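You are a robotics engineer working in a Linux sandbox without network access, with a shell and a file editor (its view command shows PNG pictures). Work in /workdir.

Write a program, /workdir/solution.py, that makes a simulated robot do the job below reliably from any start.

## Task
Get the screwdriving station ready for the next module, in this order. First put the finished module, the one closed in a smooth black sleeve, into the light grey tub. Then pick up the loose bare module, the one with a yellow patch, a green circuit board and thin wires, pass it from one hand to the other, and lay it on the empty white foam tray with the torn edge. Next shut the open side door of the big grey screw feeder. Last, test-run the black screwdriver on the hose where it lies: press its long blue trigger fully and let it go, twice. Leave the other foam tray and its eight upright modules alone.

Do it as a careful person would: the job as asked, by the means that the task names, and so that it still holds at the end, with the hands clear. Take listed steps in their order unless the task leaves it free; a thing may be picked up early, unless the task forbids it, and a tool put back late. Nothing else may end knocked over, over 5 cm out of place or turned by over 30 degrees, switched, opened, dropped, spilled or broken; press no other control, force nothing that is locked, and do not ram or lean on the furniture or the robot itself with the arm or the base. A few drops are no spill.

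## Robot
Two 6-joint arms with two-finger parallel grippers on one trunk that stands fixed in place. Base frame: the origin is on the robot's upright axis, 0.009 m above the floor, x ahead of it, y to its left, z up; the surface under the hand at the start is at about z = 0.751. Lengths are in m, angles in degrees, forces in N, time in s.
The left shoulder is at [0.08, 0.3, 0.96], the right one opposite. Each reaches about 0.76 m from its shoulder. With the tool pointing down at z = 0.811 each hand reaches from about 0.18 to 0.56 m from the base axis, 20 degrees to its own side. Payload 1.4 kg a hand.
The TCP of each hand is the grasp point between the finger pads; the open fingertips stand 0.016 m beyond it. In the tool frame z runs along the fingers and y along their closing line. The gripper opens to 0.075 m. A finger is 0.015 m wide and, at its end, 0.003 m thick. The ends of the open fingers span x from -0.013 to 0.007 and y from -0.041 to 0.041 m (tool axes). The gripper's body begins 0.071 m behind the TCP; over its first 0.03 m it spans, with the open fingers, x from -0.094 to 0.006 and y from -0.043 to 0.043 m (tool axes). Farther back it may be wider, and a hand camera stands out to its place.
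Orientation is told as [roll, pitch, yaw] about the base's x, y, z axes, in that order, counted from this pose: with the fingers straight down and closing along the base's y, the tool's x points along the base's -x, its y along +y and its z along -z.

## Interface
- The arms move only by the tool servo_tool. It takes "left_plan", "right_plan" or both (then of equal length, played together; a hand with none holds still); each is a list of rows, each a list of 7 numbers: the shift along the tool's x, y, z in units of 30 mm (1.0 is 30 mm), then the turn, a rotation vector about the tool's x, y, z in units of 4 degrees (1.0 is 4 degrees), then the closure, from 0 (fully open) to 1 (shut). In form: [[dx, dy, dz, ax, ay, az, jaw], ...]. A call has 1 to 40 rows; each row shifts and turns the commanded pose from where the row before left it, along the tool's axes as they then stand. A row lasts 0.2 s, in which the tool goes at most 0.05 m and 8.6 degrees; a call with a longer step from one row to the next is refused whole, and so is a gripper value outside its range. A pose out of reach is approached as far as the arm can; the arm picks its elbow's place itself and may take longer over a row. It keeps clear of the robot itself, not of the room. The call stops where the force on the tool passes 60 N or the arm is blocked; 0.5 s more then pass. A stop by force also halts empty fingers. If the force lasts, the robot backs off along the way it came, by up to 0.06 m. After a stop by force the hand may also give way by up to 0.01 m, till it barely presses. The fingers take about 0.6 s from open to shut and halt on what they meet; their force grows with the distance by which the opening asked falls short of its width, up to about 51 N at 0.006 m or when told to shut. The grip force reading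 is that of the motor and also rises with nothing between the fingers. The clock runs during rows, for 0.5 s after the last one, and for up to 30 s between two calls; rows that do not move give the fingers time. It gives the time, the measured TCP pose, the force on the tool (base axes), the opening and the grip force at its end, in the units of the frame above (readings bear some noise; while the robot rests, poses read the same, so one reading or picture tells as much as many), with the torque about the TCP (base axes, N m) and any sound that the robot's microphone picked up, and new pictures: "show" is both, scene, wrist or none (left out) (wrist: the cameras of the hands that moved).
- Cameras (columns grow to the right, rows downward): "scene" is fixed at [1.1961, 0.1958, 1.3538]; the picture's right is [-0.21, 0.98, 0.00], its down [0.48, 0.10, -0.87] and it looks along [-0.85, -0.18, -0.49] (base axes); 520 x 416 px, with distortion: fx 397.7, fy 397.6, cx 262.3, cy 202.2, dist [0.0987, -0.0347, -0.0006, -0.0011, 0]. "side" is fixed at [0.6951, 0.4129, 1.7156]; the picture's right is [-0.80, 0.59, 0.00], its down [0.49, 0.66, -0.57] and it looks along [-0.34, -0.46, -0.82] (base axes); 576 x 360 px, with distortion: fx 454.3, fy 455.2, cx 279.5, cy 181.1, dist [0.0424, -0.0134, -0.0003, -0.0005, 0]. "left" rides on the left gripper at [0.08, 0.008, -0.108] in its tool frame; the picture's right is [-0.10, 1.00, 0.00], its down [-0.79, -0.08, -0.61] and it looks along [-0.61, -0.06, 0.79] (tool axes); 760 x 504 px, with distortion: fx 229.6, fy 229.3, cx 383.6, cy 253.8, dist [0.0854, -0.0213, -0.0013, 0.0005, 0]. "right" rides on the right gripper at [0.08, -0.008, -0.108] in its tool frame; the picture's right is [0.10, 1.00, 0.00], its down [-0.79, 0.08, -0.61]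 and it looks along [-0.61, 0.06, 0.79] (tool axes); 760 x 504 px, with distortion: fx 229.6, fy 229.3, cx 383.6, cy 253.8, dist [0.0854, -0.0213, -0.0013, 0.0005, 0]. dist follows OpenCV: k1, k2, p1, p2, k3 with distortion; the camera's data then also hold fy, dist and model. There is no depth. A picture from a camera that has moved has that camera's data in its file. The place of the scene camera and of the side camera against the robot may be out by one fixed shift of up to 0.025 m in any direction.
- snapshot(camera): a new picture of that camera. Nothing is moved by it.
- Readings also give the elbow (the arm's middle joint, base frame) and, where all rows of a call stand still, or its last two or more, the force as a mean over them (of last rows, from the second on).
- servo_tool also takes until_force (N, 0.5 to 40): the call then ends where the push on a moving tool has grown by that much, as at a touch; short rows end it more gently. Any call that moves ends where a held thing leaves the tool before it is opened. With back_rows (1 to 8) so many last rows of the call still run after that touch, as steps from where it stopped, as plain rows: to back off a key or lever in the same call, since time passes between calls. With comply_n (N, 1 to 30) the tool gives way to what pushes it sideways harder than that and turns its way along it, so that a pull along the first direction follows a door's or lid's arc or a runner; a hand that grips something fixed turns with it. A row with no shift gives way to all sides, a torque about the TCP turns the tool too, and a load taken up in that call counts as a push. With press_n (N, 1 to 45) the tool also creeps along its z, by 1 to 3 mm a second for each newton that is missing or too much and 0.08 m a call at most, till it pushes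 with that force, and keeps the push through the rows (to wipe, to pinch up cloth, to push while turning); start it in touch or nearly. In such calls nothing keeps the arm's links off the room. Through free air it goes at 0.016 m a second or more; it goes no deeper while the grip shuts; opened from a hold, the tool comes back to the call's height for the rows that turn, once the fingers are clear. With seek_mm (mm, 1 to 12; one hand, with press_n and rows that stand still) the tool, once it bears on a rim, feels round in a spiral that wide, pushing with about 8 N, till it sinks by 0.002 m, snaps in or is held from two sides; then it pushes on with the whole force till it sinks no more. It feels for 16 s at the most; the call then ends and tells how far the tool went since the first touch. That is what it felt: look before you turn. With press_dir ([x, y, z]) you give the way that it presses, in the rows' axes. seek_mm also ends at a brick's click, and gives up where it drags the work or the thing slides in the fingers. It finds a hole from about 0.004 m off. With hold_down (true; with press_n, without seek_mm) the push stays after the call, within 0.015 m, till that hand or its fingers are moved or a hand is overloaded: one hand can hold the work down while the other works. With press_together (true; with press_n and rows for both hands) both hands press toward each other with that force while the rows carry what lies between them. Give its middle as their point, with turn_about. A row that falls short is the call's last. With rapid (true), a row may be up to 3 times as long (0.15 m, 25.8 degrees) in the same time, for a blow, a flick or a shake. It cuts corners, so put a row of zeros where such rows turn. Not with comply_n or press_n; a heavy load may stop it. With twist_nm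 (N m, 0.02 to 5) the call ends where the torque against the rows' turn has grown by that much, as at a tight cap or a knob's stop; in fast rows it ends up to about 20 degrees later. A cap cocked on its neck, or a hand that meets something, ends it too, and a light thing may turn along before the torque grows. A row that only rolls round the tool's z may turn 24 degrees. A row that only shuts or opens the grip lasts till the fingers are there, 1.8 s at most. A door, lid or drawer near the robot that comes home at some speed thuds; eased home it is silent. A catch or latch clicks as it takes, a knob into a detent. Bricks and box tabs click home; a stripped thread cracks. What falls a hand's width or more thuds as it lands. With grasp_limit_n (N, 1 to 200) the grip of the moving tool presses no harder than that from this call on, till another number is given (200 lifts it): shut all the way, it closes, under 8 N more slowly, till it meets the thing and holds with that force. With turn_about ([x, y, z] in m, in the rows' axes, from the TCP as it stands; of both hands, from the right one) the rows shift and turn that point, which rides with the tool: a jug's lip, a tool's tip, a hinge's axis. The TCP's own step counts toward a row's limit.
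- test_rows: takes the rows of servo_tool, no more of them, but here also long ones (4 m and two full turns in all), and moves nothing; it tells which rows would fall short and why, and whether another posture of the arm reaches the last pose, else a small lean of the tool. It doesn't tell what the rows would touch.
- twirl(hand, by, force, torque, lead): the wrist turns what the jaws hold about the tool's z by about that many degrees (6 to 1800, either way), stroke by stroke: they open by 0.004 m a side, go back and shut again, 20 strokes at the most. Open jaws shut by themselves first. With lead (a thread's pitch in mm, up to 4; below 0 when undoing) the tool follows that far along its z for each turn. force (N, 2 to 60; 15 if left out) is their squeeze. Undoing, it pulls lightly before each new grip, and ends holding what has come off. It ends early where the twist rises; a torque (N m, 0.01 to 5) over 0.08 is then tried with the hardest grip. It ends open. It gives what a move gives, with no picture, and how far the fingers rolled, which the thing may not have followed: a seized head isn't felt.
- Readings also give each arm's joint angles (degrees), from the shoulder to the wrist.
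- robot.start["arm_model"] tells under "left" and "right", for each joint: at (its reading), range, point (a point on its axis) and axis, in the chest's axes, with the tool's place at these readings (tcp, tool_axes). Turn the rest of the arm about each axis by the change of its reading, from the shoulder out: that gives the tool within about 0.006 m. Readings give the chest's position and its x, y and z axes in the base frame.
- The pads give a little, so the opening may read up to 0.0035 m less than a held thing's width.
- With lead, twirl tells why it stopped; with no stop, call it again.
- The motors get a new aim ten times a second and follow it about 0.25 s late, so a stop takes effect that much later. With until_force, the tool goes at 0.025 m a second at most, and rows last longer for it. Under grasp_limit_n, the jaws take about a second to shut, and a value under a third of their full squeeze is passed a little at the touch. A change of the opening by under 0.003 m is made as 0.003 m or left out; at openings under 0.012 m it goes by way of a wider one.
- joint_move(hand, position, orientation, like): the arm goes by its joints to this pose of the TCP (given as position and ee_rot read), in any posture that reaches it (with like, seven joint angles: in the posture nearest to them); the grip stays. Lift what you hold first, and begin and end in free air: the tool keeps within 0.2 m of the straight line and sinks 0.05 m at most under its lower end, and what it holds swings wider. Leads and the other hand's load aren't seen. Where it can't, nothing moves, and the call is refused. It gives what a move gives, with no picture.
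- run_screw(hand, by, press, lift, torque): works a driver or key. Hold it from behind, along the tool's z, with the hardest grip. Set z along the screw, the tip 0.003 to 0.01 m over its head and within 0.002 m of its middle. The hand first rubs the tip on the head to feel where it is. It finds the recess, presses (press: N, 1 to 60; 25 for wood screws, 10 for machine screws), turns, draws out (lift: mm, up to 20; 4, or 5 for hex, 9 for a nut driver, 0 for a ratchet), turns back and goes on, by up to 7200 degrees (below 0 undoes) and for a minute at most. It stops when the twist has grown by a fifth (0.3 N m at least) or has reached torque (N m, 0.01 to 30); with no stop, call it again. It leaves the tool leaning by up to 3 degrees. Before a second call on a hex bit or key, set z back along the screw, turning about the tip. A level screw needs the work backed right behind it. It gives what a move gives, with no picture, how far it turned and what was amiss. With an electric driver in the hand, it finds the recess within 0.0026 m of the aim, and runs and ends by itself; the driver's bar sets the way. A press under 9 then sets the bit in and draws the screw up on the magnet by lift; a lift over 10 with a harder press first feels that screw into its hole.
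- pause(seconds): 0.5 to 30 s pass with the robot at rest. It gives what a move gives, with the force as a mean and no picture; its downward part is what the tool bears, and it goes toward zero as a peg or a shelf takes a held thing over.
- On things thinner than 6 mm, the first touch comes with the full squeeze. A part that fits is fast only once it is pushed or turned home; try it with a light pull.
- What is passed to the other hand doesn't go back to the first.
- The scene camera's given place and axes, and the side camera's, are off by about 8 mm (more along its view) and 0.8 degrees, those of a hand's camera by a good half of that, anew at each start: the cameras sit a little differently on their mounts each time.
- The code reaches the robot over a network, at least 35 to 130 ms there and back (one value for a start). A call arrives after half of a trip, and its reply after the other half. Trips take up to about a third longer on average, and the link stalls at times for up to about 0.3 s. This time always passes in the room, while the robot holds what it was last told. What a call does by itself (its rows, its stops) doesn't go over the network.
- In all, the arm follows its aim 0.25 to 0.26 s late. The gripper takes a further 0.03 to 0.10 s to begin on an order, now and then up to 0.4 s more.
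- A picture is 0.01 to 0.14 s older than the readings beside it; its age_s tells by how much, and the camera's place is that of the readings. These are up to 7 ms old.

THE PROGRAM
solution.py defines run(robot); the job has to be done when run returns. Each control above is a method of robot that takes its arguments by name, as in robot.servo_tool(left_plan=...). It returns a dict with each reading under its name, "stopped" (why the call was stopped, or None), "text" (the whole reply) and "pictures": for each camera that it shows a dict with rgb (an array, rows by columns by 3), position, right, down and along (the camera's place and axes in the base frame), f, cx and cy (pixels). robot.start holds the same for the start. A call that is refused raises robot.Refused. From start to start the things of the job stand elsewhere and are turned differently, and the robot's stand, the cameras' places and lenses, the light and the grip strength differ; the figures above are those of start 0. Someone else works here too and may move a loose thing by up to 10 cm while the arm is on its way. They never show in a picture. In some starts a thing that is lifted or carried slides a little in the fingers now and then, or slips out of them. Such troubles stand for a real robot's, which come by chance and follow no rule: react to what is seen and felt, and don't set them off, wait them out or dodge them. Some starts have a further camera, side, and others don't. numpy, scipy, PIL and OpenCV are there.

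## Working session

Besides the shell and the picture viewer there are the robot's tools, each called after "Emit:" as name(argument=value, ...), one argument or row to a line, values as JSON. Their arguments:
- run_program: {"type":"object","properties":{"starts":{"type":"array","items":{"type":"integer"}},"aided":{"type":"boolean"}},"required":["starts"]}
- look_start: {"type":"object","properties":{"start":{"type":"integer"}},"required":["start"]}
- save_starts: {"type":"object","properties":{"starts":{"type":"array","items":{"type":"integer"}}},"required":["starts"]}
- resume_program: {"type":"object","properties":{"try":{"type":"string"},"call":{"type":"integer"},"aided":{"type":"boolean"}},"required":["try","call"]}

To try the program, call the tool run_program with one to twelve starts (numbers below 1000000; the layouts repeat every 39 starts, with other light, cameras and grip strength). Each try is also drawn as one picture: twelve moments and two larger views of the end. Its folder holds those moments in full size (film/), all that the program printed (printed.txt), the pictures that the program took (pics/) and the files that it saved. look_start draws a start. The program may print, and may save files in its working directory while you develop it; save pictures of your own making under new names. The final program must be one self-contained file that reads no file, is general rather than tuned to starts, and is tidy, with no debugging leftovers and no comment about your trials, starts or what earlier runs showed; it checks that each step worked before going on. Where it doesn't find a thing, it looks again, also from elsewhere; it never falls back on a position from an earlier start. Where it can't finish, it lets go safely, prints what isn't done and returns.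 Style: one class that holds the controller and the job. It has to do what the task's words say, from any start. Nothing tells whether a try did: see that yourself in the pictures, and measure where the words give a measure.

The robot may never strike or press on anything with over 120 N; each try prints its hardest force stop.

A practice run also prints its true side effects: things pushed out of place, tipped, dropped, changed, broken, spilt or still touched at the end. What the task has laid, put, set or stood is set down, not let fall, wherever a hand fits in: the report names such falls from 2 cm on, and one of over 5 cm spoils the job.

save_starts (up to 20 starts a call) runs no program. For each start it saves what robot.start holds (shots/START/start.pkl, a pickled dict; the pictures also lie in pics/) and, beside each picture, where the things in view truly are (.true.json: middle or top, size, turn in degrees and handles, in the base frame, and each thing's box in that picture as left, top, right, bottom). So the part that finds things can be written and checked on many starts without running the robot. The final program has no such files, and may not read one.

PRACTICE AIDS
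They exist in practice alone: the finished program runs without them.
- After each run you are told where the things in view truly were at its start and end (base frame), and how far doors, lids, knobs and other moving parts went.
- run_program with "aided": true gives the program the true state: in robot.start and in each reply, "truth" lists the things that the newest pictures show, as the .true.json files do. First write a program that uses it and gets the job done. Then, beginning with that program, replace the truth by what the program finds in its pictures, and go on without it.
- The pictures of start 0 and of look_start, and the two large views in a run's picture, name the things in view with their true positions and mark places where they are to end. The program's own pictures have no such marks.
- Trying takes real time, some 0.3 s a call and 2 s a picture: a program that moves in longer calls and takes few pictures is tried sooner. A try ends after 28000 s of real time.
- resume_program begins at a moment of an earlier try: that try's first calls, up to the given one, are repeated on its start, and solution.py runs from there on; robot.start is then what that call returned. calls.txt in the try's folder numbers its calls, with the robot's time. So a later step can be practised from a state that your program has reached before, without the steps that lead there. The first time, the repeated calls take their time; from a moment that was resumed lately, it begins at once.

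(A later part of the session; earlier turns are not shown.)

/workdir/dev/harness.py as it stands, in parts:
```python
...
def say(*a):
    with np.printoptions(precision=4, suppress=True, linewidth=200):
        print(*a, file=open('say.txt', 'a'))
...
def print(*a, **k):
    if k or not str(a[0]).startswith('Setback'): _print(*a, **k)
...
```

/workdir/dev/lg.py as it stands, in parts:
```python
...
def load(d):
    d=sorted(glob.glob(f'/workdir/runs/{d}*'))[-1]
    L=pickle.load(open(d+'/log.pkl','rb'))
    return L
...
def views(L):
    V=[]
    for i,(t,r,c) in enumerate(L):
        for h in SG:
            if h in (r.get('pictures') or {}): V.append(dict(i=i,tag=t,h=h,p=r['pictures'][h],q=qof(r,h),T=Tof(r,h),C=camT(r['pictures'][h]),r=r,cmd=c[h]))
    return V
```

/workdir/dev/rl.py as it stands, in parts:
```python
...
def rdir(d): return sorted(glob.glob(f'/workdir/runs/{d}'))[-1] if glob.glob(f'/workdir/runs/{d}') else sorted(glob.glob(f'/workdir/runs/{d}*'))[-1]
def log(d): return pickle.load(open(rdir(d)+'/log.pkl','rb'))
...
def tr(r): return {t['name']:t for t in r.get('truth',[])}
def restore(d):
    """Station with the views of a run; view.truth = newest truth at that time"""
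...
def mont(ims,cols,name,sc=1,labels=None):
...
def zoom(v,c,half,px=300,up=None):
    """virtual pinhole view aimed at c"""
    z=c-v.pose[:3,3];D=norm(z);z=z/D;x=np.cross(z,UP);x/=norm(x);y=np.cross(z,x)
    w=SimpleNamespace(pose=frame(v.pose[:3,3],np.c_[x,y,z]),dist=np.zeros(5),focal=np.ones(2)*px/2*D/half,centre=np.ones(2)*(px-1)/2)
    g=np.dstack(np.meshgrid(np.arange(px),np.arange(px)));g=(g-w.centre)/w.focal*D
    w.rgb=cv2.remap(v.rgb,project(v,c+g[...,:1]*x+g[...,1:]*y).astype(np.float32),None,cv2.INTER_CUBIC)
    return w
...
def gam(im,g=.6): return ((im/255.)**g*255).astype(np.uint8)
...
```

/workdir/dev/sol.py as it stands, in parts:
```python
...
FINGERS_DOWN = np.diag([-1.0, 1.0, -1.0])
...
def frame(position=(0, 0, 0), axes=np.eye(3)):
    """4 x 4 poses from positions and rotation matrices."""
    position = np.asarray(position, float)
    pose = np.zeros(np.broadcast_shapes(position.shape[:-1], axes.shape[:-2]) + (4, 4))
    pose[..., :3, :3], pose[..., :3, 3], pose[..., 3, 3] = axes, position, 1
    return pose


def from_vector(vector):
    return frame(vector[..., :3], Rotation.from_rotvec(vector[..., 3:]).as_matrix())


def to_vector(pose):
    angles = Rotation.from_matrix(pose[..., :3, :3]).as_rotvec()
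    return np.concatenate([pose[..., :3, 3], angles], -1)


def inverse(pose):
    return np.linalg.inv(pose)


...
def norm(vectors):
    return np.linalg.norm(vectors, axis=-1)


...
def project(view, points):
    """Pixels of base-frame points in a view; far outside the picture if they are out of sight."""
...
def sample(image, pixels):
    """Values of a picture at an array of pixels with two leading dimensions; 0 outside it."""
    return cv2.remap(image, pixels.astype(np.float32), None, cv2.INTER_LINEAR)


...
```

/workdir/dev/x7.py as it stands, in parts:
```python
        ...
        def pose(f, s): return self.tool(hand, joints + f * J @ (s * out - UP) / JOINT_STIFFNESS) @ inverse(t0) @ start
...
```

Emit:
run_program(
  starts=[1054,1334,1414,1454,1774,1894,2174,2254],
)

```text
start 1054: the program ran to its end; ended at 322 s after 156 calls; force stops 0; side effects: none; picture: runs/031_start1054/film.png
truly, at the start (base frame, m): sleeved module middle [0.339, -0.131, 0.775], turned -66.0 degrees; pass tub middle [0.397, 0.166, 0.783], turned 99.0 degrees; electronics module middle [0.336, 0.046, 0.775], turned 109.0 degrees; torn foam tray middle [0.619, 0.021, 0.773], turned 151.0 degrees; separator door middle [0.599, -0.26, 0.98], turned to 36.6 degrees (shut 0.0, open 110.0); screwdriver trigger middle [0.41, -0.302, 0.809], turned to -0.0 degrees (shut 0.0, open 3.0); screwdriver direction switch middle [0.357, -0.333, 0.806], slid to -0.004 (shut -0.004, open 0.004); auto-feed screwdriver middle [0.456, -0.256, 0.788], turned -146.0 degrees; clear screw tube middle [0.471, -0.304, 0.829]; screwdriver hose bundle middle [0.463, -0.429, 0.774]; round sticker middle [0.597, 0.123, 0.766], turned -26.0 degrees; tape strip middle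 [0.544, 0.064, 0.766], turned -97.0 degrees; feeder power switch middle [0.539, -0.431, 1.081], turned to 24.0 degrees (shut -24.0, open 24.0); vibration dial middle [0.572, -0.364, 1.074], turned to 0.0 degrees (shut -110.0, open 110.0); screw feeder middle [0.672, -0.421, 0.916], turned -180.0 degrees; counter reset button middle [0.607, -0.426, 1.068], slid to -0.0 (shut 0.0, open 0.002)
truly, at the end (base frame, m): sleeved module middle [0.395, 0.171, 0.778], turned 11.0 degrees; pass tub middle [0.397, 0.166, 0.783], turned 99.0 degrees; electronics module middle [0.62, 0.026, 0.787], turned 31.0 degrees; torn foam tray middle [0.619, 0.021, 0.773], turned 151.0 degrees; separator door middle [0.587, -0.298, 0.98], turned to 0.0 degrees (shut 0.0, open 110.0); screwdriver trigger middle [0.409, -0.302, 0.809], turned to -0.0 degrees (shut 0.0, open 3.0); screwdriver direction switch middle [0.357, -0.333, 0.806], slid to -0.004 (shut -0.004, open 0.004); screwdriver hose bundle middle [0.463, -0.429, 0.774]; feeder power switch middle [0.539, -0.431, 1.081], turned to 24.0 degrees (shut -24.0, open 24.0); clear screw tube middle [0.471, -0.304, 0.829]; auto-feed screwdriver middle [0.456, -0.256, 0.788], turned -146.0 degrees; vibration dial middle [0.572, -0.364, 1.074], turned to -0.0 degrees (shut -110.0, open 110.0); counter reset button middle [0.607, -0.426, 1.068], slid to -0.0 (shut 0.0, open 0.002)
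truly, parts that move: separator door turns from 0 (shut) to 110 (open) degrees: 36.6 at the start, 0 to 36.6 on the way, 0 at the end; screwdriver trigger turns from 0 (shut) to 3 (open) degrees: -0 at the start, -0 to 3.4 on the way, -0 at the end; screwdriver direction switch slides from -4 (shut) to 4 (open) mm: -4 at the start, -4 to -4 on the way, -4 at the end; feeder power switch turns from -24 (shut) to 24 (open) degrees: 24 at the start, 24 to 24 on the way, 24 at the end; vibration dial turns from -110 (shut) to 110 (open) degrees: 0 at the start, 0 to 0 on the way, -0 at the end; counter reset button slides from 0 (shut) to 2 (open) mm: -0 at the start, -0 to -0 on the way, -0 at the end; manual feed button slides from 0 (shut) to 2 (open) mm: -0 at the start, -0 to -0 on the way, -0 at the end; change bit button slides from 0 (shut) to 2 (open) mm: -0 at the start, -0 to -0 on the way, -0 at the end
The job is done.

start 1334: the program ran to its end; ended at 292 s after 154 calls; force stops 0; side effects: none; picture: runs/031_start1334/film.png
truly, at the start (base frame, m): sleeved module middle [0.347, -0.113, 0.775], turned -58.0 degrees; pass tub middle [0.381, 0.233, 0.783], turned 33.0 degrees; electronics module middle [0.448, 0.013, 0.775], turned -167.0 degrees; torn foam tray middle [0.684, 0.06, 0.773], turned 73.0 degrees; separator door middle [0.627, -0.195, 0.98], turned to 43.7 degrees (shut 0.0, open 110.0); screwdriver trigger middle [0.443, -0.272, 0.809], turned to -0.0 degrees (shut 0.0, open 3.0); screwdriver direction switch middle [0.395, -0.31, 0.806], slid to -0.004 (shut -0.004, open 0.004); auto-feed screwdriver middle [0.482, -0.219, 0.788], turned -138.0 degrees; clear screw tube middle [0.504, -0.265, 0.829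]; round sticker middle [0.565, 0.176, 0.767], turned -18.0 degrees; tape strip middle [0.521, 0.11, 0.767], turned -88.0 degrees; screwdriver hose bundle middle [0.53, -0.381, 0.774]; feeder power switch middle [0.59, -0.381, 1.081], turned to 24.0 degrees (shut -24.0, open 24.0); vibration dial middle [0.613, -0.309, 1.075], turned to 0.0 degrees (shut -110.0, open 110.0); screw feeder middle [0.72, -0.35, 0.916], turned -171.0 degrees; counter reset button middle [0.657, -0.365, 1.068], slid to -0.0 (shut 0.0, open 0.002)
truly, at the end (base frame, m): sleeved module middle [0.379, 0.233, 0.779], turned -59.0 degrees; pass tub middle [0.381, 0.233, 0.783], turned 33.0 degrees; electronics module middle [0.676, 0.075, 0.794], turned -17.0 degrees; torn foam tray middle [0.684, 0.06, 0.773], turned 73.0 degrees; separator door middle [0.618, -0.241, 0.98], turned to 0.0 degrees (shut 0.0, open 110.0); screwdriver trigger middle [0.443, -0.272, 0.809], turned to -0.0 degrees (shut 0.0, open 3.0); screwdriver direction switch middle [0.395, -0.31, 0.806], slid to -0.004 (shut -0.004, open 0.004); clear screw tube middle [0.504, -0.265, 0.829]; screwdriver hose bundle middle [0.53, -0.381, 0.774]; module holder middle [0.474, 0.681, 0.783], turned -85.0 degrees; auto-feed screwdriver middle [0.482, -0.219, 0.788], turned -138.0 degrees; feeder power switch middle [0.59, -0.381, 1.081], turned to 24.0 degrees (shut -24.0, open 24.0); vibration dial middle [0.613, -0.309, 1.075], turned to 0.0 degrees (shut -110.0, open 110.0)
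truly, parts that move: separator door turns from 0 (shut) to 110 (open) degrees: 43.7 at the start, 0 to 43.7 on the way, 0 at the end; screwdriver trigger turns from 0 (shut) to 3 (open) degrees: -0 at the start, -0 to 3.4 on the way, -0 at the end; screwdriver direction switch slides from -4 (shut) to 4 (open) mm: -4 at the start, -4 to -4 on the way, -4 at the end; feeder power switch turns from -24 (shut) to 24 (open) degrees: 24 at the start, 24 to 24 on the way, 24 at the end; vibration dial turns from -110 (shut) to 110 (open) degrees: 0 at the start, 0 to 0 on the way, 0 at the end; counter reset button slides from 0 (shut) to 2 (open) mm: -0 at the start, -0 to -0 on the way, -0 at the end; manual feed button slides from 0 (shut) to 2 (open) mm: -0 at the start, -0 to -0 on the way, -0 at the end; change bit button slides from 0 (shut) to 2 (open) mm: -0 at the start, -0 to -0 on the way, -0 at the end
The job is done.

start 1414: the program ran to its end; ended at 352 s after 183 calls; force stops 0; side effects: none; picture: runs/031_start1414/film.png
truly, at the start (base frame, m): sleeved module middle [0.53, -0.074, 0.762], turned -14.0 degrees; pass tub middle [0.438, 0.268, 0.772], turned -52.0 degrees; electronics module middle [0.463, -0.024, 0.763], turned 64.0 degrees; torn foam tray middle [0.733, 0.276, 0.761], turned 63.0 degrees; separator door middle [0.79, 0.056, 0.968], turned to 40.0 degrees (shut 0.0, open 110.0); screwdriver trigger middle [0.708, -0.123, 0.796], turned to -0.0 degrees (shut 0.0, open 3.0); tape strip middle [0.501, 0.208, 0.754], turned -45.0 degrees; screwdriver direction switch middle [0.7, -0.184, 0.794], slid to -0.004 (shut -0.004, open 0.004); auto-feed screwdriver middle [0.7, -0.058, 0.776], turned -94.0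 degrees; reject tub middle [0.31, 0.664, 0.772], turned -40.0 degrees; clear screw tube middle [0.747, -0.076, 0.817]
truly, at the end (base frame, m): sleeved module middle [0.44, 0.269, 0.766], turned 40.0 degrees; pass tub middle [0.438, 0.268, 0.772], turned -52.0 degrees; electronics module middle [0.735, 0.286, 0.777], turned 0.0 degrees; torn foam tray middle [0.733, 0.276, 0.761], turned 63.0 degrees; separator door middle [0.814, 0.02, 0.968], turned to 0.0 degrees (shut 0.0, open 110.0); screwdriver trigger middle [0.708, -0.123, 0.796], turned to -0.0 degrees (shut 0.0, open 3.0); module holder middle [0.073, 0.589, 0.768], turned -41.0 degrees; reject tub middle [0.31, 0.664, 0.772], turned -40.0 degrees; module tester middle [0.144, 0.806, 0.796], turned -44.0 degrees; tape strip middle [0.501, 0.208, 0.754], turned -45.0 degrees
truly, parts that move: separator door turns from 0 (shut) to 110 (open) degrees: 40 at the start, -0 to 40 on the way, 0 at the end; screwdriver trigger turns from 0 (shut) to 3 (open) degrees: -0 at the start, -0 to 3.1 on the way, -0 at the end; screwdriver direction switch slides from -4 (shut) to 4 (open) mm: -4 at the start, -4 to -4 on the way, -4 at the end; tester power switch turns from -24 (shut) to 24 (open) degrees: -24 at the start, -24 to -24 on the way, -24 at the end; test button slides from 0 (shut) to 2 (open) mm: -0 at the start, -0 to -0 on the way, -0 at the end; tester lid turns from 0 (shut) to 105 (open) degrees: 105 at the start, 105 to 105 on the way, 105 at the end; belt stop button slides from 0 (shut) to 2 (open) mm: -0 at the start, -0 to -0 on the way, -0 at the end; manual feed button slides from 0 (shut) to 2 (open) mm: -0 at the start, -0 to -0 on the way, -0 at the end
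The job is done.

start 1454: the program ran to its end; ended at 360 s after 190 calls; force stops 0; side effects: none; picture: runs/031_start1454/film.png
truly, at the start (base frame, m): sleeved module middle [0.451, 0.128, 0.777], turned -22.0 degrees; pass tub middle [0.445, 0.386, 0.786], turned -31.0 degrees; electronics module middle [0.488, 0.237, 0.777], turned 32.0 degrees; torn foam tray middle [0.668, 0.49, 0.775], turned -5.0 degrees; separator door middle [0.726, 0.227, 0.982], turned to 44.6 degrees (shut 0.0, open 110.0); screwdriver trigger middle [0.621, 0.055, 0.811], turned to -0.0 degrees (shut 0.0, open 3.0); round sticker middle [0.458, 0.49, 0.769], turned 18.0 degrees; auto-feed screwdriver middle [0.622, 0.121, 0.79], turned -102.0 degrees; clear screw tube middle [0.666, 0.096, 0.831]; screwdriver direction switch middle [0.605, -0.004, 0.808], slid to -0.004 (shut -0.004, open 0.004); manual feed button middle [0.829, 0.269, 0.826], slid to -0.0 (shut 0.0, open 0.002); change bit button middle [0.827, 0.268, 0.8], slid to -0.0 (shut 0.0, open 0.002)
truly, at the end (base frame, m): sleeved module middle [0.445, 0.384, 0.781], turned 61.0 degrees; pass tub middle [0.446, 0.386, 0.786], turned -30.0 degrees; electronics module middle [0.663, 0.501, 0.791], turned 12.0 degrees; torn foam tray middle [0.668, 0.49, 0.775], turned -5.0 degrees; separator door middle [0.745, 0.183, 0.982], turned to 0.0 degrees (shut 0.0, open 110.0); screwdriver trigger middle [0.621, 0.055, 0.811], turned to -0.0 degrees (shut 0.0, open 3.0); round sticker middle [0.458, 0.49, 0.769], turned 18.0 degrees; module holder middle [0.089, 0.847, 0.784], turned -49.0 degrees
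truly, parts that move: separator door turns from 0 (shut) to 110 (open) degrees: 44.6 at the start, 0 to 44.6 on the way, 0 at the end; screwdriver trigger turns from 0 (shut) to 3 (open) degrees: -0 at the start, -0 to 2.7 on the way, -0 at the end; screwdriver direction switch slides from -4 (shut) to 4 (open) mm: -4 at the start, -4 to -4 on the way, -4 at the end; manual feed button slides from 0 (shut) to 2 (open) mm: -0 at the start, -0 to -0 on the way, -0 at the end; change bit button slides from 0 (shut) to 2 (open) mm: -0 at the start, -0 to -0 on the way, -0 at the end; vibration dial turns from -110 (shut) to 110 (open) degrees: 0 at the start, 0 to 0 on the way, -0 at the end; hopper lid turns from 0 (shut) to 108 (open) degrees: -0 at the start, -0 to -0 on the way, -0 at the end; feeder power switch turns from -24 (shut) to 24 (open) degrees: 24 at the start, 24 to 24 on the way, 24 at the end
The job is done.

start 1774: the program ran to its end; ended at 396 s after 173 calls; force stops 0; side effects: none; picture: runs/031_start1774/film.png
truly, at the start (base frame, m): sleeved module middle [0.357, 0.093, 0.762], turned -62.0 degrees; pass tub middle [0.474, 0.246, 0.769], turned 66.0 degrees; electronics module middle [0.365, 0.322, 0.762], turned 71.0 degrees; torn foam tray middle [0.761, 0.174, 0.76], turned 125.0 degrees; separator door middle [0.629, -0.008, 0.967], turned to 42.2 degrees (shut 0.0, open 110.0); screwdriver trigger middle [0.441, -0.071, 0.796], turned to -0.0 degrees (shut 0.0, open 3.0); tape strip middle [0.545, 0.305, 0.753], turned -92.0 degrees; screwdriver hose bundle middle [0.518, -0.194, 0.76]; screwdriver direction switch middle [0.39, -0.106, 0.793], slid to -0.004 (shut -0.004, open 0.004); round sticker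 middle [0.593, 0.368, 0.753], turned -22.0 degrees; clear screw tube middle [0.502, -0.068, 0.816]; feeder power switch middle [0.58, -0.189, 1.068], turned to 24.0 degrees (shut -24.0, open 24.0); auto-feed screwdriver middle [0.483, -0.021, 0.775], turned -142.0 degrees; counter reset button middle [0.648, -0.178, 1.055], slid to -0.0 (shut 0.0, open 0.002); screw feeder middle [0.712, -0.167, 0.903], turned -175.0 degrees; vibration dial middle [0.608, -0.119, 1.061], turned to 0.0 degrees (shut -110.0, open 110.0)
truly, at the end (base frame, m): sleeved module middle [0.473, 0.251, 0.765], turned 78.0 degrees; pass tub middle [0.474, 0.246, 0.769], turned 66.0 degrees; electronics module middle [0.764, 0.181, 0.776], turned -3.0 degrees; torn foam tray middle [0.761, 0.174, 0.76], turned 125.0 degrees; separator door middle [0.618, -0.052, 0.967], turned to 0.0 degrees (shut 0.0, open 110.0); screwdriver trigger middle [0.441, -0.071, 0.796], turned to -0.0 degrees (shut 0.0, open 3.0); tape strip middle [0.545, 0.305, 0.753], turned -92.0 degrees; screwdriver direction switch middle [0.39, -0.106, 0.793], slid to -0.004 (shut -0.004, open 0.004)
truly, parts that move: separator door turns from 0 (shut) to 110 (open) degrees: 42.2 at the start, 0 to 42.2 on the way, 0 at the end; screwdriver trigger turns from 0 (shut) to 3 (open) degrees: -0 at the start, -0 to 3.4 on the way, -0 at the end; screwdriver direction switch slides from -4 (shut) to 4 (open) mm: -4 at the start, -4 to -4 on the way, -4 at the end; feeder power switch turns from -24 (shut) to 24 (open) degrees: 24 at the start, 24 to 24 on the way, 24 at the end; counter reset button slides from 0 (shut) to 2 (open) mm: -0 at the start, -0 to -0 on the way, -0 at the end; vibration dial turns from -110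 (shut) to 110 (open) degrees: 0 at the start, 0 to 0 on the way, -0 at the end; manual feed button slides from 0 (shut) to 2 (open) mm: -0 at the start, -0 to -0 on the way, -0 at the end; change bit button slides from 0 (shut) to 2 (open) mm: -0 at the start, -0 to -0 on the way, -0 at the end
The job is done.

start 1894: the program ran to its end; ended at 300 s after 155 calls; force stops 0; side effects: none; picture: runs/031_start1894/film.png
truly, at the start (base frame, m): sleeved module middle [0.316, 0.046, 0.777], turned -66.0 degrees; pass tub middle [0.48, 0.314, 0.786], turned 76.0 degrees; electronics module middle [0.435, 0.143, 0.777], turned -136.0 degrees; torn foam tray middle [0.729, 0.129, 0.775], turned -49.0 degrees; separator door middle [0.576, -0.082, 0.982], turned to 34.0 degrees (shut 0.0, open 110.0); screwdriver trigger middle [0.388, -0.124, 0.811], turned to -0.0 degrees (shut 0.0, open 3.0); screwdriver direction switch middle [0.336, -0.155, 0.808], slid to -0.004 (shut -0.004, open 0.004); tape strip middle [0.52, 0.243, 0.769], turned -96.0 degrees; screwdriver hose bundle middle [0.465, -0.253, 0.776]; round sticker middle [0.572, 0.303, 0.769], turned -26.0 degrees; clear screw tube middle [0.45, -0.125, 0.831]; auto-feed screwdriver middle [0.434, -0.077, 0.79], turned -146.0 degrees; feeder power switch middle [0.518, -0.252, 1.083], turned to 24.0 degrees (shut -24.0, open 24.0); vibration dial middle [0.551, -0.184, 1.077], turned to 0.0 degrees (shut -110.0, open 110.0); screw feeder middle [0.652, -0.24, 0.918], turned -179.0 degrees; counter reset button middle [0.587, -0.246, 1.07], slid to -0.0 (shut 0.0, open 0.002)
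truly, at the end (base frame, m): sleeved module middle [0.477, 0.309, 0.781], turned -11.0 degrees; pass tub middle [0.48, 0.314, 0.786], turned 76.0 degrees; electronics module middle [0.745, 0.143, 0.791], turned -7.0 degrees; torn foam tray middle [0.729, 0.129, 0.775], turned -49.0 degrees; separator door middle [0.566, -0.118, 0.982], turned to -0.0 degrees (shut 0.0, open 110.0); screwdriver trigger middle [0.388, -0.124, 0.811], turned to -0.0 degrees (shut 0.0, open 3.0); screwdriver direction switch middle [0.336, -0.155, 0.808], slid to -0.004 (shut -0.004, open 0.004); feeder power switch middle [0.518, -0.252, 1.083], turned to 24.0 degrees (shut -24.0, open 24.0); screwdriver hose bundle middle [0.465, -0.253, 0.776]; tape strip middle [0.52, 0.243, 0.769], turned -96.0 degrees; counter reset button middle [0.587, -0.246, 1.07], slid to -0.0 (shut 0.0, open 0.002)
truly, parts that move: separator door turns from 0 (shut) to 110 (open) degrees: 34 at the start, -0 to 34 on the way, -0 at the end; screwdriver trigger turns from 0 (shut) to 3 (open) degrees: -0 at the start, -0 to 3.4 on the way, -0 at the end; screwdriver direction switch slides from -4 (shut) to 4 (open) mm: -4 at the start, -4 to -4 on the way, -4 at the end; feeder power switch turns from -24 (shut) to 24 (open) degrees: 24 at the start, 24 to 24 on the way, 24 at the end; vibration dial turns from -110 (shut) to 110 (open) degrees: 0 at the start, 0 to 0 on the way, -0 at the end; counter reset button slides from 0 (shut) to 2 (open) mm: -0 at the start, -0 to -0 on the way, -0 at the end; manual feed button slides from 0 (shut) to 2 (open) mm: -0 at the start, -0 to -0 on the way, -0 at the end; change bit button slides from 0 (shut) to 2 (open) mm: -0 at the start, -0 to -0 on the way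, -0 at the end
The job is done.

start 2174: the program ran to its end; ended at 316 s after 165 calls; force stops 0; side effects: none; picture: runs/031_start2174/film.png
truly, at the start (base frame, m): sleeved module middle [0.506, -0.057, 0.766], turned -20.0 degrees; pass tub middle [0.491, 0.076, 0.774], turned -55.0 degrees; electronics module middle [0.378, -0.037, 0.766], turned -9.0 degrees; torn foam tray middle [0.68, 0.282, 0.764], turned -41.0 degrees; separator door middle [0.779, 0.036, 0.971], turned to 33.0 degrees (shut 0.0, open 110.0); screwdriver trigger middle [0.677, -0.126, 0.8], turned to -0.0 degrees (shut 0.0, open 3.0); round sticker middle [0.503, 0.305, 0.758], turned 20.0 degrees; tape strip middle [0.508, 0.226, 0.758], turned -51.0 degrees; screwdriver direction switch middle [0.662, -0.185, 0.797], slid to -0.004 (shut -0.004, open 0.004); auto-feed screwdriver middle [0.676, -0.06, 0.779], turned -100.0 degrees; clear screw tube middle [0.721, -0.083, 0.82]; reject tub middle [0.368, 0.701, 0.774], turned -46.0 degrees; screwdriver hose bundle middle [0.799, -0.168, 0.765]
truly, at the end (base frame, m): sleeved module middle [0.494, 0.077, 0.77], turned 39.0 degrees; pass tub middle [0.491, 0.076, 0.774], turned -55.0 degrees; electronics module middle [0.686, 0.301, 0.78], turned 4.0 degrees; torn foam tray middle [0.68, 0.282, 0.764], turned -41.0 degrees; separator door middle [0.798, 0.005, 0.971], turned to 0.0 degrees (shut 0.0, open 110.0); screwdriver trigger middle [0.677, -0.126, 0.8], turned to -0.0 degrees (shut 0.0, open 3.0); module holder middle [0.125, 0.652, 0.772], turned -47.0 degrees; round sticker middle [0.503, 0.305, 0.758], turned 20.0 degrees; tape strip middle [0.508, 0.226, 0.758], turned -51.0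 degrees
truly, parts that move: separator door turns from 0 (shut) to 110 (open) degrees: 33 at the start, 0 to 33 on the way, 0 at the end; screwdriver trigger turns from 0 (shut) to 3 (open) degrees: -0 at the start, -0 to 3.4 on the way, -0 at the end; screwdriver direction switch slides from -4 (shut) to 4 (open) mm: -4 at the start, -4 to -4 on the way, -4 at the end; tester power switch turns from -24 (shut) to 24 (open) degrees: -24 at the start, -24 to -24 on the way, -24 at the end; manual feed button slides from 0 (shut) to 2 (open) mm: -0 at the start, -0 to -0 on the way, -0 at the end; change bit button slides from 0 (shut) to 2 (open) mm: -0 at the start, -0 to -0 on the way, -0 at the end; vibration dial turns from -110 (shut) to 110 (open) degrees: 0 at the start, 0 to 0 on the way, -0 at the end; hopper lid turns from 0 (shut) to 108 (open) degrees: -0 at the start, -0 to -0 on the way, -0 at the end
The job is done.

start 2254: the program ran to its end; ended at 336 s after 169 calls; force stops 0; side effects: none; picture: runs/031_start2254/film.png
truly, at the start (base frame, m): sleeved module middle [0.381, 0.238, 0.774], turned -13.0 degrees; pass tub middle [0.207, 0.547, 0.782], turned -105.0 degrees; electronics module middle [0.285, 0.314, 0.775], turned 25.0 degrees; torn foam tray middle [0.495, 0.593, 0.773], turned -13.0 degrees; separator door middle [0.639, 0.373, 0.98], turned to 40.0 degrees (shut 0.0, open 110.0); screwdriver trigger middle [0.561, 0.192, 0.808], turned to -0.0 degrees (shut 0.0, open 3.0); auto-feed screwdriver middle [0.551, 0.257, 0.788], turned -93.0 degrees; clear screw tube middle [0.599, 0.24, 0.829]; screwdriver direction switch middle [0.553, 0.131, 0.806], slid to -0.004 (shut -0.004, open 0.004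); tape strip middle [0.347, 0.519, 0.766], turned -43.0 degrees; round sticker middle [0.332, 0.596, 0.766], turned 27.0 degrees; screwdriver hose bundle middle [0.686, 0.169, 0.773]; vibration dial middle [0.707, 0.286, 1.074], turned to 0.0 degrees (shut -110.0, open 110.0); manual feed button middle [0.732, 0.436, 0.824], slid to -0.0 (shut 0.0, open 0.002); change bit button middle [0.731, 0.434, 0.798], slid to -0.0 (shut 0.0, open 0.002); screw feeder middle [0.812, 0.332, 0.916], turned -126.0 degrees
truly, at the end (base frame, m): sleeved module middle [0.211, 0.542, 0.778], turned -20.0 degrees; pass tub middle [0.207, 0.547, 0.782], turned -105.0 degrees; electronics module middle [0.494, 0.61, 0.789], turned 49.0 degrees; torn foam tray middle [0.495, 0.594, 0.773], turned -13.0 degrees; separator door middle [0.663, 0.338, 0.98], turned to 0.0 degrees (shut 0.0, open 110.0); screwdriver trigger middle [0.561, 0.192, 0.808], turned to -0.0 degrees (shut 0.0, open 3.0); tape strip middle [0.347, 0.519, 0.766], turned -43.0 degrees; round sticker middle [0.332, 0.596, 0.766], turned 27.0 degrees
truly, parts that move: separator door turns from 0 (shut) to 110 (open) degrees: 40 at the start, 0 to 40 on the way, 0 at the end; screwdriver trigger turns from 0 (shut) to 3 (open) degrees: -0 at the start, -0 to 3.4 on the way, -0 at the end; screwdriver direction switch slides from -4 (shut) to 4 (open) mm: -4 at the start, -4 to -4 on the way, -4 at the end; vibration dial turns from -110 (shut) to 110 (open) degrees: 0 at the start, 0 to 0 on the way, -0 at the end; manual feed button slides from 0 (shut) to 2 (open) mm: -0 at the start, -0 to -0 on the way, -0 at the end; change bit button slides from 0 (shut) to 2 (open) mm: -0 at the start, -0 to -0 on the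 way, -0 at the end; feeder power switch turns from -24 (shut) to 24 (open) degrees: 24 at the start, 24 to 24 on the way, 24 at the end; counter reset button slides from 0 (shut) to 2 (open) mm: -0 at the start, -0 to -0 on the way, -0 at the end
The job is done.
```

```bash
cd /workdir/dev; python3 rev.py '031*'; cat trg.py; grep -h "trigger plan" ../runs/031*/say.txt
```

```text
== 031_start1054
   c.sleev 0.77/0; grip 33,34,1,34; c.tub 0.87/2; h.sleev 2.1; c.bare 0.82/1,0.81/3; h.bare 0,1.7; in hand 0.94,0.87; c.tray 0.8/9; door 37/1.05,-2/0.92; c.screw 0.91/2
   112:locate>look_closely>look_at r F16 | 125:attempt>shut_door ['click']
== 031_start1334
   c.sleev 0.78/0; grip 32,2,35; c.tub 0.86/5; h.sleev 1.9; c.bare 0.47/1; in hand 0.89,0.89; c.tray 0.83/6; h.bare 2.3; door 41/0.87,-2/1.11; c.screw 0.93/3
   108:attempt>shut_door ['click']
== 031_start1414
   c.sleev 0.84/0; grip 32,35,2,35; c.tub 0.91/2; h.sleev 1.6; c.bare 0.97/1,0.59/1; h.bare 0,2.8; in hand 0.91,0.79; c.tray 0.87/2; door 36/1.05,-4/1.15; c.screw 0.93/4
   139:attempt>shut_door>press ['click']
== 031_start1454
   c.sleev 0.82/0; grip 33,20,2,35; c.tub 0.88/2; h.sleev 1.7; c.bare 0.89/1,0.88/1,0.59/4; h.bare 0,0,2.3; in hand 0.89,0.87; c.tray 0.83/6; door 41/0.73,41/1.03,0/1.12; c.screw 0.9/3
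   61 v21 t115:[61 v21 t115] nudge_toward bare module right
   144:attempt>shut_door ['click'] | 167:attempt>test_screwdriver>press l STOP stopped in row 3 (left hand): the arm was blocked  | 187:attempt>test_screwdriver>press l STOP stopped in row 3 (left hand): the arm was blocked 
== 031_start1774
   h.sleev 0.25,0.25,0.25,1.6; c.sleev 0.67/2; grip 38,34,2,34; c.tub 0.87/3; c.bare 0.74/2,0.41/4; h.bare 0,2.7; in hand 0.93,0.91; c.tray 0.77/2; door 39/1.19,-2/1.10; c.screw 0.93/2
   138:attempt>shut_door ['click']
== 031_start1894
   c.sleev 0.82/1; grip 34,1,35; c.tub 0.85/8; h.sleev 1.9; c.bare 0.66/2; in hand 0.93,0.9; c.tray 0.83/7; h.bare 2.7; door 32/1.30,-1/1.21; c.screw 0.92/1
   104:attempt>shut_door ['click']
== 031_start2174
   c.sleev 0.82/1; grip 34,34,2,35; c.tub 0.83/1; h.sleev 1.6; c.bare 0.93/0,0.69/4; h.bare 0,2.1; in hand 0.87,0.84; c.tray 0.8/8; door 30/1.18,-4/1.19; c.screw 0.96/2
   121:attempt>shut_door l F17 | 125:attempt>shut_door ['click']
== 031_start2254
   c.sleev 0.72/1; grip 32,21,3,34; c.tub 0.76/5; h.sleev 2.1; c.bare 0.9/1,0.61/3; h.bare 0,2.7; in hand 0.86,0.8; c.tray 0.83/11; door 43/1.17,1/1.19; c.screw 0.92/2
   136:attempt>shut_door ['click']
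from rl import *
for d in sys.argv[1:]:
  for D in sorted(glob.glob(f'/workdir/runs/{d}')):
    L=pickle.load(open(D+'/log.pkl','rb'));print('==',os.path.basename(D),[l.strip()[13:] for l in open(D+'/say.txt') if 'trigger plan' in l][:4]);o=[];n=0
    for i,(nm,r,kw,st) in enumerate(L):
        if 'test_screwdriver' in st and nm=='servo_tool':
            h='left' if 'left_plan' in kw else 'right';t=tr(r).get('screwdriver trigger',{})
            if 'lean' in st or 'press' in st: o.append('%.0f:%.1f%s'%(r[h+'_force'][2],abs(t.get('now',np.nan)),'*'*('heard' in r['text'])));j=i
            elif o:
                if n<4: print('  ',j,' '.join(o))
                o=[];n+=1
   trigger plan right 1.25 [180.   0. -90.]
   trigger plan right 1.51 [20.  0. 90.]
   trigger plan right 4.98 [30. 38. 90.]
   trigger plan left 2.83 [330.  20. -90.]
   trigger plan right 1.42 [100.   0.   0.]
   trigger plan right 1.29 [190.   0. -90.]
   trigger plan right 4.04 [30. 32. 90.]
   trigger plan left 1.39 [340.   2. -90.]
```

```bash
cd /workdir/dev && cat > prs.py <<'E'
from rl import *
for d in sys.argv[1:]:
  for D in sorted(glob.glob(f'/workdir/runs/{d}')):
    L=pickle.load(open(D+'/log.pkl','rb'));print('==',os.path.basename(D),[l.strip()[13:] for l in open(D+'/say.txt') if 'trigger plan' in l][:4]);p0=None
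    for i,(nm,r,kw,st) in enumerate(L):
        if 'test_screwdriver' in st and nm=='servo_tool':
            h='left' if 'left_plan' in kw else 'right';t=tr(r).get('screwdriver trigger',{})
            if 'press' in st:
                print(i,len(kw[h+'_plan']),'R'*bool(kw.get('rapid')),'F',np.round(r[h+'_force']),'dp',np.round(1000*(np.array(r[h+'_position'])-p0),1),'dq',np.round(np.array(r[h+'_joint angles'])-q0,1),t.get('now',''),'CLICK'*('heard' in r['text']),str(r['stopped'] or '')[:200])
            else: p0=np.array(r[h+'_position']);q0=np.array(r[h+'_joint angles'])
    print(q0)
E
python3 prs.py '031_start1454'; python3 trg.py '031*'; python3 - <<'E'
import sys; sys.path.insert(0,'/workdir/dev')
from rl import *
ims=[];lab=[]
for run,c in (('031_start1334',(0.676,0.075,0.794)),('031_start1054',(0.62,0.026,0.787))):
    st=restore(run);c=np.array(c);S=pickle.load(open(rdir(run)+'/state.pkl','rb'));n=0
    for k in range(S['moved_at']['bare module']-1,len(st.views)):
        v=st.views[k]
        if n<4 and (n==0 or sample(v.free,project(v,c[None])[None]).mean()>.5):
            ims.append(gam(zoom(v,c,.06,260).rgb,.8));lab.append(f'{k} d{norm(c-v.pose[:3,3]):.2f}');n+=1
mont(ims,4,'o',labels=lab)
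E
```

```text
== 031_start1454 ['left 2.83 [330.  20. -90.]']
156 3  F [ 6. -3.  5.] dp [-0.4  0.8 -1.2] dq [-0.1 -1.2  0.   2.8 -2.  -0.2 -0.2]   
157 3  F [ 2. -1.  8.] dp [-1.1  0.4 -2.2] dq [-0.1 -1.2  0.   3.1 -2.2 -0.2 -0.3]   
158 3  F [ 4. -2. 10.] dp [-1.6  0.5 -3.2] dq [-0.1 -1.1  0.   3.1 -2.  -0.2 -0.3]   
159 3  F [ 3. -2. 12.] dp [-2.8  1.1 -4.6] dq [-0.1 -1.4  0.   3.9 -2.5 -0.2 -0.3]   
160 3  F [-7.  2. 14.] dp [-3.9  0.6 -6. ] dq [ 0.  -1.   0.   3.1 -1.7 -0.3 -0.3]   
161 3  F [-0.  0. 18.] dp [-4.3  0.3 -7.1] dq [ 0.  -0.5  0.   2.4 -1.1 -0.3 -0.2]   
162 3  F [ 2. -0. 20.] dp [ -6.2   0.6 -10.4] dq [ 0.1 -0.8  0.   3.5 -1.7 -0.3 -0.2]   
163 3  F [ 2.  0. 24.] dp [ -6.5   1.  -11.8] dq [ 0.1 -0.5  0.   3.3 -1.4 -0.4 -0.3]   
164 3  F [ 2. -1. 25.] dp [ -7.5   1.9 -16.6] dq [ 0.   0.   0.   3.2 -1.4 -0.6 -0.3]   
165 3  F [-2.  1. 27.] dp [ -8.9   1.7 -19.8] dq [ 0.   0.1  0.   3.6 -1.6 -0.7 -0.2]  CLICK 
166 3  F [-5.  2. 29.] dp [ -9.3   1.7 -21.3] dq [-0.1 -0.1  0.   4.3 -2.1 -1.2 -0.2]   
167 3  F [-10.   5.   3.] dp [ 5.  -1.3 -1.8] dq [-0.1 -1.9  0.   5.1 -5.5 -0.2 -0.7]   stopped in row 3 (left hand): the arm was blocked (hand on something outside); the commanded pose is now the measured one
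176 3  F [ 5. -2.  6.] dp [ 0.4 -0.1 -1.1] dq [ 0.  -0.3  0.   0.9 -0.8 -0.1  0. ]   
177 3  F [-5.  2.  7.] dp [-0.8  0.1 -2.3] dq [ 0.1 -0.3  0.   1.  -0.7 -0.1  0. ]   
178 3  F [-2. -0. 10.] dp [-1.2  0.5 -3.3] dq [ 0.   0.   0.   0.6 -0.3 -0.1  0. ]   
179 3  F [ 3. -2. 14.] dp [-2.2  0.6 -4.6] dq [ 0.1 -0.2  0.   1.3 -0.7  0.   0. ]   
180 3  F [-4.  2. 16.] dp [-2.9  1.4 -5.5] dq [ 0.   0.   0.   1.  -0.2 -0.1  0. ]   
181 3  F [-2.  1. 19.] dp [-3.5  1.9 -7.2] dq [ 0.  -0.3  0.   2.  -1.  -0.1  0. ]   
182 3  F [-2.  1. 21.] dp [ -5.4   2.1 -10.4] dq [ 0.  -0.1  0.   2.1 -0.8 -0.1  0.1]   
183 3  F [ 3. -2. 24.] dp [ -5.7   2.5 -12. ] dq [ 0.  -0.3  0.   2.9 -1.3 -0.2  0.1]   
184 3  F [ 1.  1. 25.] dp [ -8.    1.4 -18.3] dq [ 0.1  0.1  0.   3.3 -1.5 -0.3  0.1]   
185 3  F [-0.  0. 28.] dp [ -8.8   1.6 -19.8] dq [ 0.1  0.2  0.   3.4 -1.7 -0.5  0.3]  CLICK 
186 3  F [ 0.  0. 30.] dp [ -8.9   2.2 -21.1] dq [ 0.   0.3  0.   3.4 -1.6 -0.7  0.2]   
187 3  F [-9.  4.  0.] dp [ 5.2 -1.2 -1. ] dq [ 0.  -1.8  0.   4.7 -5.3  0.3 -0.2]   stopped in row 3 (left hand): the arm was blocked (hand on something outside); the commanded pose is now the measured one
[ 24.1  73.2   0.   21.2  70.   85.9 -94. ]
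== 031_start1054 ['right 1.25 [180.   0. -90.]']
   145 5:nan* 7:nan 10:nan 2:nan
   153 5:nan* 6:nan 9:nan 2:nan
== 031_start1334 ['right 1.51 [20.  0. 90.]']
   132 7:nan 8:nan 12:nan 13:nan 16:nan 18:nan 22:nan 24:nan* 25:nan 27:nan 30:nan 33:nan 1:nan
   151 7:nan 9:nan 13:nan 15:nan 17:nan 20:nan 22:nan 24:nan 26:nan* 28:nan 30:nan 33:nan 36:nan 37:nan 3:nan
== 031_start1414 ['right 4.98 [30. 38. 90.]']
   166 5:nan 6:nan 10:nan 13:nan 17:nan 19:nan 20:nan 21:nan 22:nan* 2:nan
   181 4:nan 8:nan 10:nan 12:nan 14:nan 16:nan 19:nan 20:nan 21:nan* -0:nan
== 031_start1454 ['left 2.83 [330.  20. -90.]']
   167 5:nan 8:nan 10:nan 12:nan 14:nan 18:nan 20:nan 24:nan 25:nan 27:nan* 29:nan 3:nan
   187 6:nan 7:nan 10:nan 14:nan 16:nan 19:nan 21:nan 24:nan 25:nan 28:nan* 30:nan 0:nan
== 031_start1774 ['right 1.42 [100.   0.   0.]']
   158 5:nan 8:nan 11:nan 13:nan* 16:nan 19:nan 22:nan 3:nan
   170 5:nan 8:nan 10:nan 13:nan* 16:nan 19:nan 22:nan 2:nan
== 031_start1894 ['right 1.29 [190.   0. -90.]']
   130 6:nan 9:nan 12:nan 15:nan 17:nan 19:nan 22:nan 24:nan 26:nan* 28:nan 31:nan 34:nan 36:nan 37:nan 4:nan
   152 5:nan 10:nan 12:nan 15:nan 17:nan 19:nan 21:nan 24:nan 26:nan 29:nan* 30:nan 32:nan 36:nan 37:nan 41:nan 3:nan
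== 031_start2174 ['right 4.04 [30. 32. 90.]']
   152 6:nan 7:nan 10:nan 12:nan* 14:nan 16:nan 19:nan -1:nan
   163 5:nan 8:nan 10:nan 13:nan* 16:nan 17:nan 20:nan 2:nan
== 031_start2254 ['left 1.39 [340.   2. -90.]']
   155 4:nan 7:nan* 9:nan 11:nan 13:nan 2:nan
   166 6:nan 7:nan 10:nan* 13:nan 15:nan 18:nan 3:nan
```

View /workdir/v/o.png

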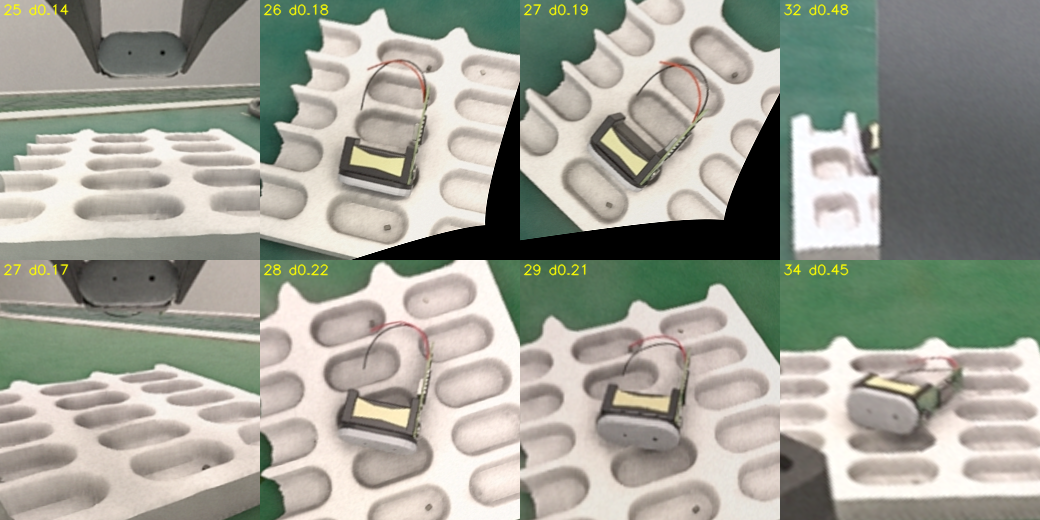

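```bash
cd /workdir/dev && cat blk.py; cat > lag.py <<'E'
from rl import *
for d in sys.argv[1:]:
  for D in sorted(glob.glob(f'/workdir/runs/{d}')):
    if not os.path.exists(D+'/log.pkl'): continue
    L=pickle.load(open(D+'/log.pkl','rb'));o=[];C=None;best=None
    for i,(nm,r,kw,st) in enumerate(L):
        if 'test_screwdriver' in st and nm=='servo_tool':
            h='left' if 'left_plan' in kw else 'right'
            P=frame(r[h+'_position'],Rotation.from_euler('xyz',r[h+'_ee_rot'],degrees=True).as_matrix()@FINGERS_DOWN)
            if 'press' in st:
                for row in kw[h+'_plan']: C=C@from_vector(np.r_[np.array(row[:3])*.03,np.radians(row[3:6])*4])
                e=to_vector(inverse(Pl if r['stopped'] else P)@C)
                s=f"{i}{'R'*bool(kw.get('rapid'))} {norm(e[:3])*1000:.0f}mm {np.degrees(norm(e[3:])):.0f}deg F{r[h+'_force'][2]:.0f} T{norm(r[h+'_torque']):.1f}"
                if r['stopped']: o.append('BLOCK '+s+' after '+best[1]);best=None
                elif best is None or norm(e[:3])>best[0]: best=(norm(e[:3]),s)
            else:
                C=P
                if best: o.append(best[1]);best=None
            Pl=P
    if any('BLOCK' in x or int(x.split()[1][:-2])>165 for x in o): print(os.path.basename(D),[l.strip()[13:] for l in open(D+'/say.txt') if 'trigger plan' in l][:1],' | '.join(o))
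E
python3 lag.py '02[3-9]*' '03*'; python3 - <<'E'
import sys; sys.path.insert(0,'/workdir/dev')
from rl import *
o=[]
for D in sorted(glob.glob('/workdir/runs/0[23]*')):
    if not os.path.exists(D+'/log.pkl'): continue
    L=pickle.load(open(D+'/log.pkl','rb'));T={}
    for n,r,kw,st in L: T.update(tr(r))
    if 'electronics module' in T and 'torn foam tray' in T:
        m,t=T['electronics module'],T['torn foam tray']
        if norm(np.subtract(m['centre'],t['centre'])[:2])<.06: o.append((int((m['yaw']-t['yaw'])%180),m['tilt'],round(1000*(m['centre'][2]-t['centre'][2]))))
print(sorted(o))
E
```

```text
from rl import *
rows=[]
for D in sorted(sum([glob.glob(f'/workdir/runs/{d}') for d in sys.argv[1:]],[])):
    L=pickle.load(open(D+'/log.pkl','rb'));st=Station(SimpleNamespace(start=dec(L[0][1]),Refused=KeyError));cmd={h:st.read_pose(h) for h in SIDE}
    for i,(nm,r,kw,_) in enumerate(L):
        if nm not in('servo_tool','joint_move') or 'refused' in r: continue
        prev=st.reading;h=kw.get('hand') or ('left' if 'left_plan' in kw else 'right')
        P=st.read_pose(h);q=st.read_joints(h);st.reading=r
        if nm=='joint_move': cmd[h]=P;continue
        for row in np.array(kw[h+'_plan']): cmd[h]=cmd[h]@from_vector(np.r_[row[:3]*.03,np.radians(row[3:6]*4)])
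        if not r['stopped']: P=st.read_pose(h);q=st.read_joints(h)
        e=to_vector(inverse(P)@cmd[h]);dq=np.degrees(st.solve(h,cmd[h])[0]-q)
        if norm(e[:3])>.15 or r['stopped']: rows.append((norm(e[:3]),f"{os.path.basename(D)} {i} n{len(kw[h+'_plan'])} pos {norm(e[:3]):.3f} rot {np.degrees(norm(e[3:])):.0f} dq {dq.round(0)[1:4]} F {np.round(r[h+'_force'])} {(r['stopped'] or '')[11:58]} {'OOR' if 'out of reach' in r['text'] else ''}",bool(r['stopped'])))
        if r['stopped'] or 'out of reach' in r['text']: cmd[h]=st.read_pose(h)
rows.sort()
for r in [x for x in rows if not x[2]][-12:]+[x for x in rows if x[2]]: print(r[1])
025_start35 ['right 5.98 [40. 44. 90.]'] 165R 222mm 36deg F21 T0.5 | 178 220mm 35deg F20 T0.4
027_start80 ['right 3.67 [20. 30. 90.]'] BLOCK 128R 217mm 36deg F1 T0.1 after 127 217mm 36deg F29 T0.6 | BLOCK 143 222mm 36deg F2 T0.1 after 142 207mm 33deg F26 T0.5
027_start82 ['right 1.92 [ 0.  8. 90.]'] 138 177mm 32deg F40 T0.4 | 158 176mm 33deg F39 T0.4
031_start1414 ['right 4.98 [30. 38. 90.]'] 165R 217mm 35deg F22 T0.4 | 179 216mm 36deg F20 T0.2
031_start1454 ['left 2.83 [330.  20. -90.]'] BLOCK 167 218mm 37deg F3 T0.2 after 166 210mm 36deg F29 T0.4 | BLOCK 187 216mm 36deg F0 T0.1 after 186 211mm 36deg F30 T0.3
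031_start2174 ['right 4.04 [30. 32. 90.]'] 151 176mm 29deg F19 T0.3 | 162 176mm 29deg F20 T0.3
[(2, 0, 16), (7, 0, 15), (14, 0, 16), (24, 0, 16), (32, 0, 16), (34, 0, 16), (43, 0, 16), (45, 0, 15), (52, 0, 16), (52, 0, 16), (55, 0, 16), (57, 0, 16), (59, 0, 16), (60, 0, 16), (60, 0, 16), (63, 0, 16), (64, 5, 13), (65, 6, 14), (66, 0, 16), (69, 0, 16), (70, 0, 16), (71, 0, 16), (75, 0, 16), (76, 0, 16), (78, 0, 16), (80, 0, 16), (81, 0, 16), (96, 0, 15), (103, 0, 16), (104, 0, 16), (108, 0, 15), (112, 0, 16), (123, 0, 15), (125, 0, 16), (131, 0, 15), (131, 0, 16), (132, 0, 16), (133, 0, 16), (141, 0, 15), (155, 0, 16), (178, 0, 16)]
```

```bash
cd /workdir/dev && python3 blk.py '025_start35' '027_start80' '031_start14*' '020*' '022*' '023_start10' '024*35' | cut -c1-150; grep -n "def send" -A32 p2_arm.py
```

```text
020_start35 60 n4 pos 0.227 rot 34 dq [10.  6. 18.] F [-4. -2. 22.]  
020_start35 78 n4 pos 0.227 rot 35 dq [ 9.  6. 20.] F [-0. -0. 19.]  
020_start10 76 n4 pos 0.228 rot 35 dq [11.  6. 17.] F [-1. -0. 23.]  
020_start35 61 n4 pos 0.229 rot 34 dq [10.  6. 18.] F [-3. -2. 21.]  
020_start35 81 n4 pos 0.229 rot 35 dq [ 9.  6. 20.] F [ 0. -1. 19.]  
020_start35 82 n4 pos 0.229 rot 36 dq [ 9.  5. 22.] F [ 4.  1. 16.]  
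020_start10 94 n4 pos 0.229 rot 36 dq [11.  6. 20.] F [-1.  1. 21.]  
020_start35 79 n4 pos 0.229 rot 36 dq [ 9.  6. 21.] F [ 3.  2. 19.]  
020_start10 96 n4 pos 0.231 rot 37 dq [10.  6. 21.] F [-2.  1. 19.]  
020_start10 97 n4 pos 0.231 rot 37 dq [ 9.  6. 21.] F [ 2. -1. 18.]  
020_start10 95 n4 pos 0.231 rot 36 dq [10.  6. 20.] F [-2.  1. 21.]  
020_start10 77 n4 pos 0.235 rot 36 dq [10.  7. 18.] F [-2. -3. 22.]  
024_start35 49 n10 pos 0.104 rot 4 dq [-14.  30. -13.] F [-13.   5.  -0.] row 4 (left hand): the force on the tool passed 
024_start35 48 n17 pos 0.111 rot 0 dq [ 17. -35.  18.] F [-6.  3. -1.] row 17 (left hand): the force on the tool passe 
031_start1454 167 n3 pos 0.224 rot 38 dq [13.  8. 16.] F [-10.   5.   3.] row 3 (left hand): the arm was blocked (hand on 
031_start1454 187 n3 pos 0.224 rot 37 dq [13.  8. 15.] F [-9.  4.  0.] row 3 (left hand): the arm was blocked (hand on 
027_start80 128 n3 pos 0.225 rot 37 dq [12.  7. 17.] F [-9. -3.  1.] row 3 (right hand): the arm was blocked (hand o 
027_start80 143 n3 pos 0.225 rot 36 dq [12.  8. 15.] F [-9. -2.  2.] row 3 (right hand): the arm was blocked (hand o 
022_start35 111 n1 pos 0.355 rot 57 dq [16. 11. 29.] F [4. 3. 1.] row 1 (right hand): the arm was blocked (hand o 
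022_start10 127 n1 pos 0.356 rot 58 dq [18. 10. 29.] F [-13.  -4.   4.] row 1 (right hand): the arm was blocked; the co 
223:    def send(self, hand, poses, **options):
224-        """Commands poses in the motors' terms, one a row. Tells whether all rows ran."""
225-        arm, rows = self.arms[hand], []
226-        for pose in poses:
227-            count = int(rows_between(arm.sent, pose) / (3 if options.get("rapid") else 1)) + 1
228-            change = to_vector(inverse(arm.sent) @ pose)
229-            stops = arm.sent @ from_vector(np.linspace(0, 1, count + 1)[:, None] * change)
230-            for step in to_vector(inverse(stops[:-1]) @ stops[1:]):
231-                rows.append(np.r_[step[:3] / 0.03, np.degrees(step[3:]) / 4,
232-                                  max(1 - arm.opening / FULL_OPENING, 0)].tolist())
233-            arm.sent = pose
234-        for first in range(0, len(rows), 40):
235-            before, plan = self.read_joints(hand), {f"{hand}_plan": rows[first:first + 40]}
236-            self.reading = self.robot.servo_tool(**plan, **options)
237-            self.clicks += sum("heard" in line and "click" in line
238-                               for line in self.reading["text"].splitlines())
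239-            arm.slack = np.clip(arm.slack + before - self.read_joints(hand), -BACKLASH, BACKLASH)
240-            if self.reading["stopped"] or "out of reach" in self.reading["text"]:
241-                arm.sent, arm.in_step = self.read_pose(hand), False
242-                arm.snags.append(self.joints(hand))
243-                return False
244-        return True
245-
246-    def get_in_step(self, hand):
247-        """Rows are relative to the commanded pose, so after a stop that is set anew."""
248-        arm, pose = self.arms[hand], self.read_pose(hand)
249-        if arm.in_step:
250-            return
251-        try:
252-            self.reading = self.robot.joint_move(
253-                hand=hand, position=list(self.reading[f"{hand}_position"]),
254-                orientation=list(self.reading[f"{hand}_ee_rot"]),
255-                like=list(self.reading[f"{hand}_joint angles"]))
```

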